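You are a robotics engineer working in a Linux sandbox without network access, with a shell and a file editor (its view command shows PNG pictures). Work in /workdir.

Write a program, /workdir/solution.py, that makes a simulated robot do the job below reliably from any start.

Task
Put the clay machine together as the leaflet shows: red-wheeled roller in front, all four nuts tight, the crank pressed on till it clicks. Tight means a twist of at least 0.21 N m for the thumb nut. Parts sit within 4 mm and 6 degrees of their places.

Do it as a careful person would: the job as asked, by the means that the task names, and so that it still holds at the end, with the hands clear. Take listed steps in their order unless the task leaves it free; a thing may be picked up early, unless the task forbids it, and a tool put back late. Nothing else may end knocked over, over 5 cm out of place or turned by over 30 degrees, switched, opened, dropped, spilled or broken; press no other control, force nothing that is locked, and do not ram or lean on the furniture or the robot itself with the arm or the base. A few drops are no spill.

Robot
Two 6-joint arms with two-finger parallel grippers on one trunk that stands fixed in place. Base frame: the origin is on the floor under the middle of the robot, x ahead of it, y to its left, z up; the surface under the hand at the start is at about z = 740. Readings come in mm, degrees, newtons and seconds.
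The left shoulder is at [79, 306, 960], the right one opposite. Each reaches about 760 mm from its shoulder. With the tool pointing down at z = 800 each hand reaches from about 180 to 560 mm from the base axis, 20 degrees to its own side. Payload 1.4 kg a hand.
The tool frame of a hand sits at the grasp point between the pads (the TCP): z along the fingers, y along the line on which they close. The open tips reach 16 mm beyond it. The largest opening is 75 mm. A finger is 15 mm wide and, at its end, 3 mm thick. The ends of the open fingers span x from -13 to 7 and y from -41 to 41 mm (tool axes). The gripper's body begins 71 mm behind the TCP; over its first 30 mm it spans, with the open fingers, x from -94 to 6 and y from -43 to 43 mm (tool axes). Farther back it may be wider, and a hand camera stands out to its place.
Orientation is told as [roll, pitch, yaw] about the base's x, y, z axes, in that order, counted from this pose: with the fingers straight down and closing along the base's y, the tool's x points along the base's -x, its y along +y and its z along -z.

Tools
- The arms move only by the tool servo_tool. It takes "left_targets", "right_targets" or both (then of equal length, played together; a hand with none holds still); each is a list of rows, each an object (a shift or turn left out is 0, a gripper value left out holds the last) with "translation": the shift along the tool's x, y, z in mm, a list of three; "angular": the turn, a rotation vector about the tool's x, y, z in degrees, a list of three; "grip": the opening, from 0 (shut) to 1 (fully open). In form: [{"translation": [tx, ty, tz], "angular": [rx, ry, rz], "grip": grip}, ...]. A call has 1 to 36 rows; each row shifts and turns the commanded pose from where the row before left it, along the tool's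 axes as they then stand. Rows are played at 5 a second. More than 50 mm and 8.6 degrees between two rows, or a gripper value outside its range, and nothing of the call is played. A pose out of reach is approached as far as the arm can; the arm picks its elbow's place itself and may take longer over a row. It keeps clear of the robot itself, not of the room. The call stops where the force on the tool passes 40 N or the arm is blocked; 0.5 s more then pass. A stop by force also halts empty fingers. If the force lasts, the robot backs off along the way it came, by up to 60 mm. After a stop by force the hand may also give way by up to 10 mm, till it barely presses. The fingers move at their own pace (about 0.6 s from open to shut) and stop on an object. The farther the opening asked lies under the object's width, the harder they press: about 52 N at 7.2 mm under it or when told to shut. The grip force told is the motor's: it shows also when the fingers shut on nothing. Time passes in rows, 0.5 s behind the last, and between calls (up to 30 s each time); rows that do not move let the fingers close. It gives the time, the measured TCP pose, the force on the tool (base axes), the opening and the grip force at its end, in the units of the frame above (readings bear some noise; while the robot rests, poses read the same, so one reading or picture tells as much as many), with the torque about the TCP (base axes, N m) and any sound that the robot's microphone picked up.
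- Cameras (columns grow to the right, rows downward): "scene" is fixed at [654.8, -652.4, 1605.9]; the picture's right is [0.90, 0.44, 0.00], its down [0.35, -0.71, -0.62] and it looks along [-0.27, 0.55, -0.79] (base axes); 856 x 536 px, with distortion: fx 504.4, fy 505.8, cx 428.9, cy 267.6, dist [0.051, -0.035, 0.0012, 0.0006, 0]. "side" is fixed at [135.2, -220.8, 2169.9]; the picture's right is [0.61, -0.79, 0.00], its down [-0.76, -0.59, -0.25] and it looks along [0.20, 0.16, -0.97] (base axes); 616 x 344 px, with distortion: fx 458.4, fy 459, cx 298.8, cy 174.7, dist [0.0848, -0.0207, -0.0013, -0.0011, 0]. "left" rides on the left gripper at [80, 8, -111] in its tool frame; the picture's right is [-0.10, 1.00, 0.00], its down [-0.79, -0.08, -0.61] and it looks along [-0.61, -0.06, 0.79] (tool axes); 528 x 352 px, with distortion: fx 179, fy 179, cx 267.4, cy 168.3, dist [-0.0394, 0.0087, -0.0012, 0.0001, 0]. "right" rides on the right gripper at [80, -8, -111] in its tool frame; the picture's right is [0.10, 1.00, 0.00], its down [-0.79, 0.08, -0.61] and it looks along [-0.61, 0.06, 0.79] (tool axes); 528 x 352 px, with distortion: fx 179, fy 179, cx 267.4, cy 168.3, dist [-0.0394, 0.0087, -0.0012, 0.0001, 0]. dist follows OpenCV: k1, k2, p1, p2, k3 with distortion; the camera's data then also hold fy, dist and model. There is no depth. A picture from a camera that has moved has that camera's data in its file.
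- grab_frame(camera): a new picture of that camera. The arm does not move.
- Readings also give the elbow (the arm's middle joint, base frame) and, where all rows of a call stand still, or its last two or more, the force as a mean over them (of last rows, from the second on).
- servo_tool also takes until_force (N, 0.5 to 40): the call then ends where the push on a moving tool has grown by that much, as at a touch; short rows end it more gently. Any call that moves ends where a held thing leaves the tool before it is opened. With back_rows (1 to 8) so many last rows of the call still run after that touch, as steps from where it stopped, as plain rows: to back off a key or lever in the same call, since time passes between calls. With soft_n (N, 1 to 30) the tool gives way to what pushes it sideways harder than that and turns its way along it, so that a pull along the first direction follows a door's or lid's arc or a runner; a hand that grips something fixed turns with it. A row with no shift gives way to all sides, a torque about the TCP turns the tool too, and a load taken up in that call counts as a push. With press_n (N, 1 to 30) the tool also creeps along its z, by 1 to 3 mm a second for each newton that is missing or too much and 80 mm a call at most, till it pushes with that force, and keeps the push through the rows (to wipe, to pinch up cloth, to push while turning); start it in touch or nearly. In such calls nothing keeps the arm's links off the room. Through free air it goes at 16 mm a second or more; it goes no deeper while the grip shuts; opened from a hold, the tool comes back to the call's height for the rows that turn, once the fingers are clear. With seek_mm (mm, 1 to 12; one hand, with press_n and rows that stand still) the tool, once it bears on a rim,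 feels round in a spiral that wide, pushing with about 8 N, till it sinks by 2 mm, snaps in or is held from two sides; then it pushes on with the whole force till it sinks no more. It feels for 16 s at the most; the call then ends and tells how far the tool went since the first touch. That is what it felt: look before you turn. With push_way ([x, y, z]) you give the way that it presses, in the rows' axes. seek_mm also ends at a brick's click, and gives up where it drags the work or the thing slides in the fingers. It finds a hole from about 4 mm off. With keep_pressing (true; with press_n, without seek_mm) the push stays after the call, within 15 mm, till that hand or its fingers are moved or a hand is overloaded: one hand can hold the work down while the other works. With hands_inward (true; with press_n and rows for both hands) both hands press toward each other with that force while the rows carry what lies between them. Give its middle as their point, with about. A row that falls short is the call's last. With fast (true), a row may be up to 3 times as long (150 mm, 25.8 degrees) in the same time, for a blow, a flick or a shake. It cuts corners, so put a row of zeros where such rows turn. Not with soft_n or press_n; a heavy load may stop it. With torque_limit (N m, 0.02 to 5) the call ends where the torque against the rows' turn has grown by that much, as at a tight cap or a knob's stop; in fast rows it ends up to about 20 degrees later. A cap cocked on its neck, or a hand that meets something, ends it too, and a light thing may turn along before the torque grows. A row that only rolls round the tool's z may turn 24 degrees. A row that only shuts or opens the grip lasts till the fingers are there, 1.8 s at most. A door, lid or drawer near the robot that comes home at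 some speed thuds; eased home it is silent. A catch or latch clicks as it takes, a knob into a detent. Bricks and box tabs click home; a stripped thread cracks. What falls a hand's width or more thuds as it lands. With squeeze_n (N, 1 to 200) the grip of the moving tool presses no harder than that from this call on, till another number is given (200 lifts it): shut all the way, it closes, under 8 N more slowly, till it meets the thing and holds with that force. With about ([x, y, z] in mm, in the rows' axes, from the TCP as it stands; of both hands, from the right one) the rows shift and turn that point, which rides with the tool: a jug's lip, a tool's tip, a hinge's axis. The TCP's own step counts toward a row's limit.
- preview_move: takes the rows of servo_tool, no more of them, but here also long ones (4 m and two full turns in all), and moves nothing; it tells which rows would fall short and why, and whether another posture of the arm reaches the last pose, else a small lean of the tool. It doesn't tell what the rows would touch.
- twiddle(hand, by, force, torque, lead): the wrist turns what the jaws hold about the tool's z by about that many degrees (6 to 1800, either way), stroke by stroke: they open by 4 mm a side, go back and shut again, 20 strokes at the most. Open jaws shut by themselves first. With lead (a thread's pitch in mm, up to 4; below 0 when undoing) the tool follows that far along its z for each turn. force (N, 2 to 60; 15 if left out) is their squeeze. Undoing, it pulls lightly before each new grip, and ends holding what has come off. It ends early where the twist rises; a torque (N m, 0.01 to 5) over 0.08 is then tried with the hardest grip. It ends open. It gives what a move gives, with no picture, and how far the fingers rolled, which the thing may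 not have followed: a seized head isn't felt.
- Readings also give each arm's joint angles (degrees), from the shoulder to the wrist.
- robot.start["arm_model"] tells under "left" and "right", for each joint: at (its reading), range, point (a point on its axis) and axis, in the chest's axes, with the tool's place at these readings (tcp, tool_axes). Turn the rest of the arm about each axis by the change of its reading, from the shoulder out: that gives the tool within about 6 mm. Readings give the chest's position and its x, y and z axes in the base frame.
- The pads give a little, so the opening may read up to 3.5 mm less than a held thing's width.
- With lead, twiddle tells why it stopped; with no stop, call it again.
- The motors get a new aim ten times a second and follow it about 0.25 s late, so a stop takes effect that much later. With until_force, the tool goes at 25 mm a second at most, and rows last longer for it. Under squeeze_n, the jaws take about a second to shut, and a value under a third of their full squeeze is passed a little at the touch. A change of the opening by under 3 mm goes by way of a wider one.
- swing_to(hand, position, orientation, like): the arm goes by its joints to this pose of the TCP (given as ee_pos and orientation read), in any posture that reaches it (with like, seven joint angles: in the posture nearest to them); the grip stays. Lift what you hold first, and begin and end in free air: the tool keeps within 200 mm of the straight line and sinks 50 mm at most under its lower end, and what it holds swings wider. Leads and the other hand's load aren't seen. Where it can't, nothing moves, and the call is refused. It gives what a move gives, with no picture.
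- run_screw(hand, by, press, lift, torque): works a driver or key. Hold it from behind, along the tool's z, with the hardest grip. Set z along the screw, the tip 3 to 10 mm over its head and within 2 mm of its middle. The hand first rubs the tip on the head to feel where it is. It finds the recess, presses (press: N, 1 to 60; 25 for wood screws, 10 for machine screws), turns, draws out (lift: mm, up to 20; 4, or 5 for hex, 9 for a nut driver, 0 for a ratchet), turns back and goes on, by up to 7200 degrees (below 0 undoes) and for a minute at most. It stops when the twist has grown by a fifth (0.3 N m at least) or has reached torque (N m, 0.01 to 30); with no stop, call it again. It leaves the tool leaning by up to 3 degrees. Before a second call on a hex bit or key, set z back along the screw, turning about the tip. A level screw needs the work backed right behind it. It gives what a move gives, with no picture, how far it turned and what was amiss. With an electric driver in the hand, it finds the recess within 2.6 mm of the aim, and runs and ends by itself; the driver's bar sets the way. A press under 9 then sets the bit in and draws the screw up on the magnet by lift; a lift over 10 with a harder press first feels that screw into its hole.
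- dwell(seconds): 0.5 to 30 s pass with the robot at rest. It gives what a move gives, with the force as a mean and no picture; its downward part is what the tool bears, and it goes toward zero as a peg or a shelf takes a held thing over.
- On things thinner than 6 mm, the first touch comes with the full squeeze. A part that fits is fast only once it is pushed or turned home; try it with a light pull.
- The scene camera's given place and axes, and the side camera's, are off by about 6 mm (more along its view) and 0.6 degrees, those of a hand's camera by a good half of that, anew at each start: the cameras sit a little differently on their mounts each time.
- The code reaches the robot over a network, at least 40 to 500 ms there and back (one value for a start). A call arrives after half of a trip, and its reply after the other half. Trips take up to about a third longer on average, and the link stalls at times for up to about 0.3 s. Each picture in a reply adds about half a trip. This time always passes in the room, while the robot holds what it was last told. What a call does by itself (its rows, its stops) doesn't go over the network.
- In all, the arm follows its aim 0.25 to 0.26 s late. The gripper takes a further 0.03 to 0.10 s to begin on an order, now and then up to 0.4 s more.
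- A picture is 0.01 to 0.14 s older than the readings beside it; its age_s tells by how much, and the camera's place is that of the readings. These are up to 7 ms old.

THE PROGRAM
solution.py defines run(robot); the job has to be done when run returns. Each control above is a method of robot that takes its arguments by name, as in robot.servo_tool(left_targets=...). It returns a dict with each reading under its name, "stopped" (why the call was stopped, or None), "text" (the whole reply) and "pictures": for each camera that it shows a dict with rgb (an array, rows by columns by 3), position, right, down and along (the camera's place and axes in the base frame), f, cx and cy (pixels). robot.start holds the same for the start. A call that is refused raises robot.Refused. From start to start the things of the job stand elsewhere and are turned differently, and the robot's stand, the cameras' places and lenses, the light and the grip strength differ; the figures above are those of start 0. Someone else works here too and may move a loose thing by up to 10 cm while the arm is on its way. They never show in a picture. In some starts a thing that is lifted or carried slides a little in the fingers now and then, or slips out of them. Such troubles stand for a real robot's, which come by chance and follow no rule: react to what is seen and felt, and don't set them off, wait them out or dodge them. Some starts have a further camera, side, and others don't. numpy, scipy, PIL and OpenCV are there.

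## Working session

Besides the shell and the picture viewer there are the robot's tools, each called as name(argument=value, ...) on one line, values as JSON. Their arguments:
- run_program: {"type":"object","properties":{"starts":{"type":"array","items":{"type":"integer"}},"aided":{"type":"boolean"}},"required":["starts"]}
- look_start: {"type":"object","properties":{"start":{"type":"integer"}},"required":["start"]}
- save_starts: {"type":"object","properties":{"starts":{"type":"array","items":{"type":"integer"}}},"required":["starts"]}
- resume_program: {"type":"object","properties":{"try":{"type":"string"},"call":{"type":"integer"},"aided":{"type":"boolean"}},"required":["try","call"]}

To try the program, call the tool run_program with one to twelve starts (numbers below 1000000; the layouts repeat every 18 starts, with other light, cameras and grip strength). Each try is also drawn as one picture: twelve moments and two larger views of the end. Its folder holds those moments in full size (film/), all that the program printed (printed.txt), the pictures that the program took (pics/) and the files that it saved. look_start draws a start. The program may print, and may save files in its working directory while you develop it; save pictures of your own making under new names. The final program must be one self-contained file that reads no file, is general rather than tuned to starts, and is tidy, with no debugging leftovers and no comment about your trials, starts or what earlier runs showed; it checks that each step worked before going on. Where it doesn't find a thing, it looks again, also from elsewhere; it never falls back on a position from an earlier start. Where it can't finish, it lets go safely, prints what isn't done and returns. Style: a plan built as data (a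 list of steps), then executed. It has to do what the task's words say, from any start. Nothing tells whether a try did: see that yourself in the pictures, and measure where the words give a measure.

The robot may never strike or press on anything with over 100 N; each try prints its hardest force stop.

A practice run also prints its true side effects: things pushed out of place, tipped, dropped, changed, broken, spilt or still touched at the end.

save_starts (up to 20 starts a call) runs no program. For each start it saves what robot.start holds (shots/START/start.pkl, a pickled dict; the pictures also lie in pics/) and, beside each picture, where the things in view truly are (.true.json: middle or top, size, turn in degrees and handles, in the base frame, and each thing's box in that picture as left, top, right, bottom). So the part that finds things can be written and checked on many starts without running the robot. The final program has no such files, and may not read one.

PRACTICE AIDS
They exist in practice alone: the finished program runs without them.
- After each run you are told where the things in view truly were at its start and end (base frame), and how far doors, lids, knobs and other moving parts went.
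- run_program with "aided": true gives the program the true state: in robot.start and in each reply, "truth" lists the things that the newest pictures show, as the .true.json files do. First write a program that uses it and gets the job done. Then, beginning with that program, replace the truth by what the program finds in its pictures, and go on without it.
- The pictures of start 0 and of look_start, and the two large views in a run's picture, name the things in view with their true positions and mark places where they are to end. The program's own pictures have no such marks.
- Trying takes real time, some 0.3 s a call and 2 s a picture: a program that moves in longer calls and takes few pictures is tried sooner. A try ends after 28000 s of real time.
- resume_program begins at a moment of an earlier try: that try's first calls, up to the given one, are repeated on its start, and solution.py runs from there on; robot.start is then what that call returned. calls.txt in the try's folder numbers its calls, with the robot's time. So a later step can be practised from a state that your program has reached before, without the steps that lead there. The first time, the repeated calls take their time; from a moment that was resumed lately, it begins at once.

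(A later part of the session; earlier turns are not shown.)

```bash
cd /workdir; wc -l src/*
```

```text
     9 src/00_head.py
   230 src/10_geometry.py
    71 src/20_linkage.py
   112 src/22_drive.py
   125 src/25_shapes.py
   116 src/27_parts.py
   201 src/30_view.py
    77 src/32_calibration.py
   183 src/35_finding.py
   129 src/40_hand.py
   202 src/45_grasps.py
   300 src/50_bench.py
   334 src/60_handling.py
    99 src/65_nuts.py
    79 src/70_crank.py
   108 src/80_plan.py
  2375 total
```

```bash
cd /workdir; cat src/00_head.py src/10_geometry.py src/25_shapes.py src/27_parts.py
```

```text
from contextlib import contextmanager, suppress
from dataclasses import dataclass, replace
from functools import cache
from itertools import islice, product

import cv2
import numpy as np
from scipy.spatial import ConvexHull
from scipy.spatial.transform import Rotation
# ---------------------------------------------------------------- geometry

EX, EY, EZ = np.eye(3)


def turn(axis, degrees):
    return cv2.Rodrigues(np.radians(degrees) * np.asarray(axis, float))[0]


def rotvec(rotation):
    return Rotation.from_matrix(rotation).as_rotvec()


def pose(position=(0, 0, 0), rotation=np.eye(3)):
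    result = np.eye(4)
    result[:3, :3], result[:3, 3] = rotation, position
    return result


def poses(positions, rotations):
    """A stack of poses."""
    result = np.zeros(np.broadcast_shapes(np.shape(positions)[:-1], np.shape(rotations)[:-2]) + (4, 4))
    result[..., :3, :3], result[..., :3, 3], result[..., 3, 3] = rotations, positions, 1
    return result


def flat_pose(x, y, z, yaw=0.0):
    return pose((x, y, z), turn(EZ, yaw))


def shifted(a, shift):
    return pose(shift) @ a


def lifted(a, height):
    return shifted(a, height * EZ)


def inverse(a):
    return pose(-a[:3, :3].T @ a[:3, 3], a[:3, :3].T)


def carry(a, points):
    return np.asarray(points, float) @ a[:3, :3].T + a[:3, 3]


def nudge(six):
    """The pose given by a shift (mm) and a rotation vector (radians)."""
    return pose(six[:3], cv2.Rodrigues(np.asarray(six[3:], float))[0])


def as_six(a):
    return np.concatenate([a[..., :3, 3], rotvec(a[..., :3, :3])], -1)


def yaw_of(a):
    return np.degrees(np.arctan2(a[1, 0] - a[0, 1], a[0, 0] + a[1, 1]))


def tilt_of(a):
    return np.degrees(np.arccos(np.clip(a[2, 2], -1, 1)))


def angle_between(a, b):
    """Degrees by which two poses are turned against each other; b may be a stack."""
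    return np.degrees(np.arccos(np.clip(((a[:3, :3] * b[..., :3, :3]).sum((-2, -1)) - 1) / 2, -1, 1)))


def wrap(degrees):
    return (degrees + 180) % 360 - 180


def unit(vectors):
    return vectors / (np.linalg.norm(vectors, axis=-1, keepdims=True) + 1e-12)


def spread(shift, angle):
    """Standard deviations of a pose, from millimetres and degrees."""
    return np.r_[np.broadcast_to(shift, 3), np.radians(np.broadcast_to(angle, 3))]


def lattice(*spans):
    """All points of a grid; each span is a list of coordinates."""
    return np.stack(np.meshgrid(*spans, indexing="ij"), -1).reshape(-1, len(spans)).astype(float)


def span(limit, step):
    return np.linspace(-limit, limit, 2 * int(np.ceil(limit / step)) + 1)


def levelled(place, height):
    return flat_pose(place[0, 3], place[1, 3], height, yaw_of(place))


class Shape:
    """A union of convex solids, with points sampled along the edges that a picture can show."""

    SPACING = 2.5

    def __init__(self):
        self.solids, self.rods, self.samples = [], [], []

    def add_edge(self, a, b, first, second):
        count = max(1, int(np.linalg.norm(b - a) / self.SPACING + 0.37))
        for share in (np.arange(count) + 0.5) / count:
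            self.samples.append((a + share * (b - a), unit(b - a), first, second))

    def prism(self, axis, low, high, outline, edges=True):
        """Extrudes a convex, counter-clockwise outline along a coordinate axis."""
        w, u, v = np.roll(np.eye(3), -axis, axis=0)
        corners = np.array([p * u + q * v for p, q in outline])
        following = np.roll(corners, -1, axis=0)
        normals = unit(np.cross(following - corners, w))
        self.solids.append((np.vstack([normals, w, -w]), np.r_[(normals * corners).sum(1), high, -low]))
        for i in range(len(corners) if edges else 0):
            self.add_edge(corners[i] + low * w, following[i] + low * w, normals[i], -w)
            self.add_edge(corners[i] + high * w, following[i] + high * w, normals[i], w)
            if normals[i] @ normals[i - 1] < 0.9:
                self.add_edge(corners[i] + low * w, corners[i] + high * w, normals[i], normals[i - 1])
        return self

    def box(self, x, y, z):
        (x0, x1), (y0, y1) = sorted(x), sorted(y)
        return self.prism(2, z[0], z[1], [(x0, y0), (x1, y0), (x1, y1), (x0, y1)])

    def ring(self, axis, level, centre, radius, facing=0):
        """A circular edge: the rim of a rod's end (facing +1 or -1) or of a hole (0)."""
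        w, u, v = np.roll(np.eye(3), -axis, axis=0)
        count = 16 if radius < 7.3 else 32
        for angle in np.arange(count) * 2 * np.pi / count:
            out = np.cos(angle) * u + np.sin(angle) * v
            point = level * w + centre[0] * u + centre[1] * v + radius * out
            self.samples.append((point, np.cross(w, out), out * abs(facing), facing * w))
        return self

    def rod(self, axis, low, high, centre, radius):
        w, u, v = np.roll(np.eye(3), -axis, axis=0)
        angles = np.arange(12) * np.pi / 6
        self.prism(axis, low, high, np.c_[np.cos(angles), np.sin(angles)] * radius + centre, edges=False)
        middle = centre[0] * u + centre[1] * v
        self.rods.append((middle + low * w, middle + high * w, radius))
        return self.ring(axis, low, centre, radius, -1).ring(axis, high, centre, radius, 1)

    def hull(self, corners):
        planes = np.unique(ConvexHull(corners).equations.round(5), axis=0)
        self.solids.append((planes[:, :3], -planes[:, 3]))
        return self

    def line(self, corners):
        for a, b in zip(corners, corners[1:]):
            self.add_edge(a, b, np.zeros(3), np.zeros(3))
        return self

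    def contains(self, points, margin=0.0):
        inside = np.zeros(len(points), bool)
        for normals, offsets in self.solids:
            inside |= (points @ normals.T <= offsets + margin).all(1)
        return inside

    def finish(self):
        """Drops the edges that lie buried or flat where two solids meet."""
        points, tangents, first, second = map(np.array, zip(*self.samples))
        filled = sum(self.contains(points + 0.7 * (i * first + j * second)).astype(int)
                     for i in (-1, 1) for j in (-1, 1))
        self.kept = (filled % 2 == 1) | ~first.any(1)
        self.points, self.tangents = points[self.kept], tangents[self.kept]
        self.low, self.high = points.min(0), points.max(0)
        self.middle = (self.low + self.high) / 2
        return self

    def turned(self, rotation):
        shape = Shape()
        shape.solids = [(normals @ rotation.T, offsets) for normals, offsets in self.solids]
        shape.rods = [(rotation @ a, rotation @ b, radius) for a, b, radius in self.rods]
        shape.samples = [np.array(sample) @ rotation.T for sample in self.samples]
        return shape.finish()

    def top_spots(self, count=20):
        """Some points that lie just under the faces which are seen from above."""
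        grid = self.middle + lattice(*(span(half, step) for half, step in zip(self.high - self.middle, (2, 2, 0.5))))
        inside = grid[self.contains(grid, -1.2)]
        tops = inside[np.r_[np.diff(inside[:, :2], axis=0).any(1), True]]
        return tops[np.linspace(0, len(tops) - 1, count).astype(int)]

    def gap(self, points, far=30.0):
        """Roughly how near the nearest of the points comes to the shape; below zero where one is inside."""
        points = points[((points > self.low - far) & (points < self.high + far)).all(1)]
        return min([far, *((points @ normals.T - offsets).max(1).min(initial=far) for normals, offsets in self.solids)])

    def hides(self, eye, points, margin=-0.25):
        """Tells for each point whether this shape lies between it and the eye."""
        hidden = np.zeros(len(points), bool)
        for normals, offsets in self.solids:
            gap = offsets + margin - normals @ eye
            rate = (points - eye) @ normals.T + 1e-9
            share = gap / rate
            enter = np.where(rate < 0, share, 0).max(1)
            leave = np.where(rate > 0, share, 1).min(1)
            hidden |= np.maximum(enter, 0) < np.minimum(leave, 1)
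        return hidden

    def contours(self, eye):
        """All edge points and their directions, with the rods' outlines as the eye sees them."""
        points, tangents = [self.points], [self.tangents]
        for a, b, radius in self.rods:
            along = unit(b - a)
            toward = eye - a - along * ((eye - a) @ along)
            lean = min(radius / (np.linalg.norm(toward) + 1e-9), 1)
            count = max(1, int(np.linalg.norm(b - a) / self.SPACING + 0.37))
            line = a + np.outer((np.arange(count) + 0.5) / count, b - a)
            for side in (-1, 1):
                out = lean * unit(toward) + side * np.sqrt(1 - lean ** 2) * np.cross(along, unit(toward))
                points.append(line + radius * out)
                tangents.append(np.tile(along, (count, 1)))
        return np.vstack(points), np.vstack(tangents)


class Assembly:
    """Several shapes, each at its own place, that are seen as one."""

    def __init__(self, members):
        self.members = [(shape, place, inverse(place)) for shape, place in members]

    def hides(self, eye, points, margin=-0.25):
        return np.any([shape.hides(carry(back, eye), carry(back, points), margin) for shape, _, back in self.members], 0)

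    def contours(self, eye):
        found = [(place, *shape.contours(carry(back, eye))) for shape, place, back in self.members]
        return (np.vstack([carry(place, points) for place, points, _ in found]),
                np.vstack([tangents @ place[:3, :3].T for place, _, tangents in found]))
# ---------------------------------------------------------------- the gripper and the machine's parts
# Machine axes: x away from the robot, y to its left, z up, from the table midway between the studs.

TABLE = 740.0
STUD_X, STUD_Y, STUD_TOP, WALL_TOP, PLATE_TOP = 37.0, 75.0, 127.0, 60.0, 9.0

# Cross-sections of a finger in tool axes: z, far x, near x, thickness.
FINGER = np.array([(16, 4.5, 5.4, 1.4), (13.5, -5.4, 6.5, 2.4), (10, -9.1, 6.5, 3.2), (6, -12.7, 6.5, 3.9),
                   (-1, -18.5, 6.5, 5.1), (-9.5, -23.6, 6.5, 6.6), (-14, -26.4, 6.5, 7.8), (-22, -31.5, 6.5, 11.2),
                   (-31, -38, 6.5, 15), (-42, -45, 6.5, 19.6), (-52, -50, 6.5, 23.6), (-70, -60, 6.5, 26)])
WRIST = lattice(span(60, 20), span(60, 20), np.arange(-260, -140, 20))


def finger_outline(width):
    """The edges of both fingers that the hand's camera sees against the background."""
    z, far, near, thickness = FINGER.T
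    shape = Shape()
    for side in (-1, 1):
        shape.line(np.c_[near, side * (width / 2 + thickness), z][:11])
        shape.line(np.c_[far, np.full(len(z), side * width / 2), z][:8])
    return shape.finish()


def finger_sections(width, side):
    return np.array([[(far, side * width / 2, z), (near, side * width / 2, z),
                      (near, side * (width / 2 + thickness), z), (far, side * (width / 2 + thickness), z)]
                     for z, far, near, thickness in FINGER])


@cache
def gripper_points(width):
    """Points on the fingers, the gripper's body and its camera, in tool axes."""
    fingers = []
    for z in np.r_[16, np.arange(13.5, -70, -6)]:
        far, near, thickness = (np.interp(-z, -FINGER[:, 0], column) for column in FINGER.T[1:])
        faces = np.outer((-1, 1), (width / 2, width / 2 + thickness)).ravel()
        fingers.append(lattice(np.linspace(far, near, 2 + int((near - far) / 7)), faces, [z]))
    body = lattice(span(50, 7.5) - 44, span(43, 7.5), [-71])
    heel = lattice([-94], span(46, 8), (-85, -101, -120, -140))
    back = lattice((-69, -44, -19, 6), (-50, 50), (-101, -140))
    stalk = lattice(np.linspace(14, 70, 9), span(20, 7), [-125])
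    camera = lattice(span(13, 7) + 88, span(21, 7), (-110, -135))
    return np.vstack([*fingers, body, heel, back, stalk, camera])


def frame_shape():
    shape = Shape().box((-54.8, 54.8), (-88.8, 126.8), (2, PLATE_TOP))
    for side in (-1, 1):
        shape.box((-47.3, 47.3), (side * STUD_Y - 8.5, side * STUD_Y + 8.5), (PLATE_TOP, WALL_TOP))
        shape.box((side * 27.9, side * 31.2), (8.5 - STUD_Y, STUD_Y - 8.5), (PLATE_TOP, 11))
        shape.box((side * 33.4, side * 36.9), (STUD_Y + 8.5, 123.9), (PLATE_TOP, 10.5))
        for row in (-1, 1):
            shape.rod(2, WALL_TOP, STUD_TOP, (row * STUD_X, side * STUD_Y), 3.85)
    return shape.box((-33.4, 33.4), (120.4, 123.9), (PLATE_TOP, 10.5)).finish()


def block_shape():
    shape = Shape().box((-47, 47), (-9, 9), (0, 7))
    shape.prism(1, -9, 9, [(7, -8.8), (21.8, -8.8), (28, -6.1), (28, 6.1), (21.8, 8.8), (7, 8.8)])
    for side in (-1, 1):
        outline = [(7, 18.2), (21.8, 18.2), (28, 20.9), (28, 47), (7, 47)]
        shape.prism(1, -9, 9, [(z, side * x) for z, x in outline[::side]])
        shape.ring(2, 0, (side * STUD_X, 0), 4.55).ring(2, 28, (side * STUD_X, 0), 4.55)
    return shape.finish()


def keeper_shape():
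    shape = Shape().box((-46.9, 46.9), (-8.85, 8.85), (0, 11))
    for side in (-1, 1):
        shape.box((side * 10.5, side * 16.5), (-7.5, 7.5), (-12, 0))
        shape.ring(2, 0, (side * STUD_X, 0), 4.55).ring(2, 11, (side * STUD_X, 0), 4.55)
    return shape.finish()


def bar_shape():
    shape = Shape().box((-8.9, 8.9), (-86, 86), (0, 12))
    return shape.ring(2, 12, (0, -STUD_Y), 4.7).ring(2, 12, (0, STUD_Y), 4.7).finish()


def nut_shape():
    shape = Shape().rod(2, 6, 16, (0, 0), 13.65).rod(2, 0, 6, (0, 0), 9)
    return shape.ring(2, 0, (0, 0), 3.9).ring(2, 16, (0, 0), 3.9).finish()


def roller_shape(driven):
    shape = Shape().rod(1, -64.5, 64.5, (0, 0), 12.55).rod(1, 64.5, 90, (0, 0), 3.8).rod(1, 90, 103, (0, 0), 12.7)
    if driven:
        shape.rod(1, -94, -89.5, (0, 0), 6.3)
    return shape.rod(1, -109.5 if driven else -88, -64.5, (0, 0), 3.8).finish()


def pan_shape():
    shape = Shape().box((-26.3, 26.3), (-61.3, 61.3), (0, 1.2))
    for side in (-1, 1):
        shape.box((side * 26.3, side * 27.5), (-58, 58), (0, 20)).box((-23, 23), (side * 61.3, side * 62.5), (0, 20))
    shape.finish()
    level = abs(shape.tangents[:, 2]) < 0.5
    shape.points, shape.tangents = shape.points[level], shape.tangents[level]
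    return shape


def pan_rim():
    """The pan shines like a mirror; only the outline of its rim is sharp enough to measure by."""
    rim = [(22.5 * x + 5 * np.cos(angle), 57.5 * y + 5 * np.sin(angle), 20)
           for corner, (x, y) in enumerate(((1, 1), (-1, 1), (-1, -1), (1, -1)))
           for angle in np.radians(90 * corner + np.array([0, 45, 90]))]
    return Shape().line(np.array(rim + rim[:1])).finish()


def cover_shape():
    shape = Shape().box((-33, 33), (-16.5, 16.5), (82, 85)).box((-33, 33), (13.5, 16.5), (0, 82))
    for side in (-1, 1):
        shape.box((side * 30, side * 33), (-16.5, 13.5), (0, 82))
    return shape.box((-5.4, 5.4), (-8.7, 12.7), (85, 103)).finish()


def crank_shape():
    shape = Shape().rod(1, -25.8, 0, (0, 0), 10).rod(1, -57.6, -25.8, (0, 50), 9.5).rod(1, -25.8, -20.1, (0, 50), 7.8)
    return shape.box((0, 50), (-25.8, -20.1), (-7.8, 7.8)).ring(1, 0, (0, 0), 4.3).finish()


def leaflet_shape():
    """The standing leaflet: the room that it takes up, and the outline of its face."""
    corners = np.array([(-96, -210, 0), (-96, 210, 0), (38, 210, 265), (38, -210, 265), (96, -210, 0), (96, 210, 0)])
    return Shape().hull(corners + (0.6, 0, 0)).line(corners[[0, 1, 2, 3, 0]]).finish()
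@dataclass(eq=False)
class Kind:
    """One sort of part. Its axes are those that it has in the finished machine."""

    name: str
    shape: Shape
    count: int = 1
    rest: float = 0.0             # height of its origin while it lies ready
    top: float = 0.0              # height of the outline by which it is found
    paint: tuple = ("grey", ())   # its telling colour, and spots that have it
    turns: tuple = (0, 180)       # turns about the vertical after which it looks the same
    holds: tuple = ()             # ways to hold it while it is fitted
    makeshifts: tuple = ()        # further holds, good enough to bring it to a better spot
    opening: float = 24.0         # how much wider than the part the fingers come down
    lean: float = 0.0             # degrees by which it may be tilted across the jaws while it is set in
    weight: float = 0.5           # newtons
    gauge: Shape = None           # the edges to measure it by, if not all of them
    part: "Kind" = None           # the part itself, if this is a way in which it lies after a fall
    tips: tuple = ()              # then the turns after which, let go, it comes to lie better

    def __post_init__(self):
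        self.gauge, self.part = self.gauge or self.shape, self.part or self


def holds(spots, azimuths, width, skew=0):
    """Where the fingertips go, the tool's azimuth, the width there, and by how much the jaws may turn the part."""
    return tuple((tuple(spot), azimuth, width, skew) for spot in spots for azimuth in azimuths)


def crank_lying(side, part=None):
    """The crank with its arm along +x or -x; it can be pressed on whichever way up it lies."""
    return Kind("crank", crank_shape().turned(turn(EY, 90 - 90 * side)), rest=10, turns=(0,), opening=16, part=part,
                paint=("red", lattice((46 * side, 53 * side), (-34, -42, -50), [3])),
                holds=holds([(25 * side, -23, -6)], ALONG, 5.6, 15),
                makeshifts=holds([(0, -12, -7)], ACROSS, 20, 15) + holds([(50 * side, -42, -7)], ACROSS, 19, 15))


def fallen(part, how, axis, angle, ways_to_hold, tips, turns=(0,)):
    """A part that lies turned about one of its axes; tips are further turns about that axis."""
    shape = part.shape.turned(turn(axis, angle))
    return Kind(f"{part.name} {how}", shape, rest=-shape.low[2], top=shape.high[2] - 3, turns=turns, holds=ways_to_hold,
                paint=(part.paint[0], shape.top_spots()), part=part, tips=tuple(turn(axis, tip) for tip in tips))


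ALONG, ACROSS, ALL_ROUND = (0, 180), (-90, 90), tuple(range(0, 360, 15))
WHEEL, WHEEL_RADIUS = lattice((-5, 5), (94, 99), [4]), 12.7
FRAME = Kind("frame", frame_shape())
LEAFLET = Kind("leaflet", leaflet_shape())
ROLLER_REST = Kind("roller rest", Shape().box((-55, 55), (-55, 55), (0, 5)).finish())
SHOULDERS = Kind("robot's shoulders", Shape().box((-100, 160), (-432, 432), (-220, -110)).finish())
PAN = Kind("crumb pan", pan_shape(), top=20, paint=("grey", lattice((-15, 15), (-45, 0, 45), [20])),
           holds=holds([(0, y, 8) for y in (0, -20, 20)], ACROSS, 55), lean=12, gauge=pan_rim())
BLOCK = Kind("bearing block", block_shape(), 2, top=28, paint=("pale", lattice((-27, -3, 3, 27), (-4, 4), [28])),
             holds=holds([(0, 0, 4)], ALONG, 18, 45), makeshifts=holds(lattice((-35, 35), [0], [4]), ALONG, 18, 45))
DRIVE_ROLLER = Kind("drive roller", roller_shape(True), rest=20, paint=("red", WHEEL), turns=(0,),
                    holds=holds([(0, 0, -8)], ACROSS, 26), lean=16, weight=2)
IDLE_ROLLER = Kind("idle roller", roller_shape(False), rest=20, paint=("blue", WHEEL), turns=(0,),
                   holds=holds([(0, 0, -7)], ACROSS, 26), lean=16, weight=2)
COVER = Kind("drive cover", cover_shape(), top=85, paint=("teal", lattice((-26, -16, 16, 26), (-8, 8), [85])), turns=(0,),
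             holds=holds([(0, 2, 89.5)], ALONG, 21.4) + holds([(0, 2, 89.5)], ACROSS, 10.8, 24),
             makeshifts=holds(lattice((-20, 20), [0], [68]), ALONG, 33))
KEEPER = Kind("roller keeper", keeper_shape(), 2, rest=12, top=11, paint=("dark", lattice(span(26, 13), (-4, 4), [11])),
              holds=holds([(0, 0, 0)], ALONG, 18, 45), makeshifts=holds(lattice((-35, 35), [0], [-1]), ALONG, 18, 45))
BAR = Kind("tie bar", bar_shape(), 2, top=12, paint=("grey", lattice((-4, 4), span(60, 30), [12])),
           holds=holds([(0, y, 1.5) for y in (0, -25, 25)], ACROSS, 18, 35),
           makeshifts=holds(lattice([0], (-60, 60), [1.5]), ACROSS, 18, 35), lean=16)
NUT = Kind("thumb nut", nut_shape(), 4, top=16, paint=("brass", lattice((-6, 6), (-6, 6), [16])),
           turns=ALL_ROUND, holds=holds([(0, 0, 3)], (0,), 27.6))
CRANK = crank_lying(1)
HANDLE = Kind("crank's handle", Shape().rod(1, -16, 16, (0, 0), 9.5).finish(), turns=(0,), opening=22,
              paint=("red", lattice([0], (-8, 0, 8), [9.5])), holds=holds([(0, -4, -7)], ACROSS, 19))
ROLLERS = DRIVE_ROLLER, IDLE_ROLLER
PARTS = PAN, BLOCK, DRIVE_ROLLER, IDLE_ROLLER, COVER, KEEPER, BAR, NUT, CRANK
FALLEN = (
    fallen(BLOCK, "on its side", EX, 90, holds(lattice((0, -33, 33), [-14], [1]), ALONG, 28, 36), [-67]),
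    fallen(BLOCK, "upside down", EX, 180, holds([(0, 0, -12)], ALONG, 18, 45), [-50, 50], (0, 180)),
    fallen(KEEPER, "on its side", EX, 90, holds(lattice((-35, 35), [-5.5], [1]), ALONG, 11, 27), [-71]),
    fallen(KEEPER, "upside down", EX, 180, holds(lattice((-13.5, 13.5), [0], [3]), ALONG, 15, 18), [-64, 64], (0, 180)),
    fallen(BAR, "on its side", EY, 90, holds(lattice([6], (0, -25, 25), [0]), ACROSS, 12, 36), [-52, 52]),
    fallen(NUT, "leaning", EY, 52, holds([(8.7, 0, -1)], ALONG, 27.6, 9), [-52]),
    fallen(NUT, "on its edge", EY, 90, holds([(11, 0, -7)], ALONG, 27.6, 9), [-72]),
    fallen(NUT, "upside down", EY, 180, holds([(0, 0, -13.5)], (0,), 27.6), [80], ALL_ROUND),
    fallen(COVER, "on its back", EX, -90, holds([(0, 96, -8)], ACROSS, 10.8, 18), [85]),
    fallen(COVER, "on its face", EX, 90, holds([(0, -96, -4)], ACROSS, 10.8, 18), [-85]),
    fallen(COVER, "on its left side", EY, 90, holds([(96, 2, -5)], ALONG, 21.4, 9), [-85]),
    fallen(COVER, "on its right side", EY, -90, holds([(-96, 2, -5)], ALONG, 21.4, 9), [85]),
    crank_lying(-1, CRANK),
)


def ways_to_lie(part):
    return [kind for kind in PARTS + FALLEN if kind.part is part]


@dataclass(eq=False)
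class Thing:
    kind: Kind
    place: np.ndarray
    fitted: bool = False
    unsure: bool = False    # which way up it lies has yet to be seen from close by

    def middle(self):
        return carry(self.place, self.kind.shape.middle)

    def gap(self, points):
        return self.kind.shape.gap(carry(inverse(self.place), points))

    def distance(self, place):
        return np.linalg.norm(self.place[:3, 3] - place[:3, 3])

    def points(self):
        return carry(self.place, self.kind.shape.points)

    def overlaps(self, other, margin=-1.0):
        twice = self.kind.part is other.kind.part and np.linalg.norm(self.middle() - other.middle()) < 15
        return twice or min(other.gap(self.points()), self.gap(other.points())) < margin
```

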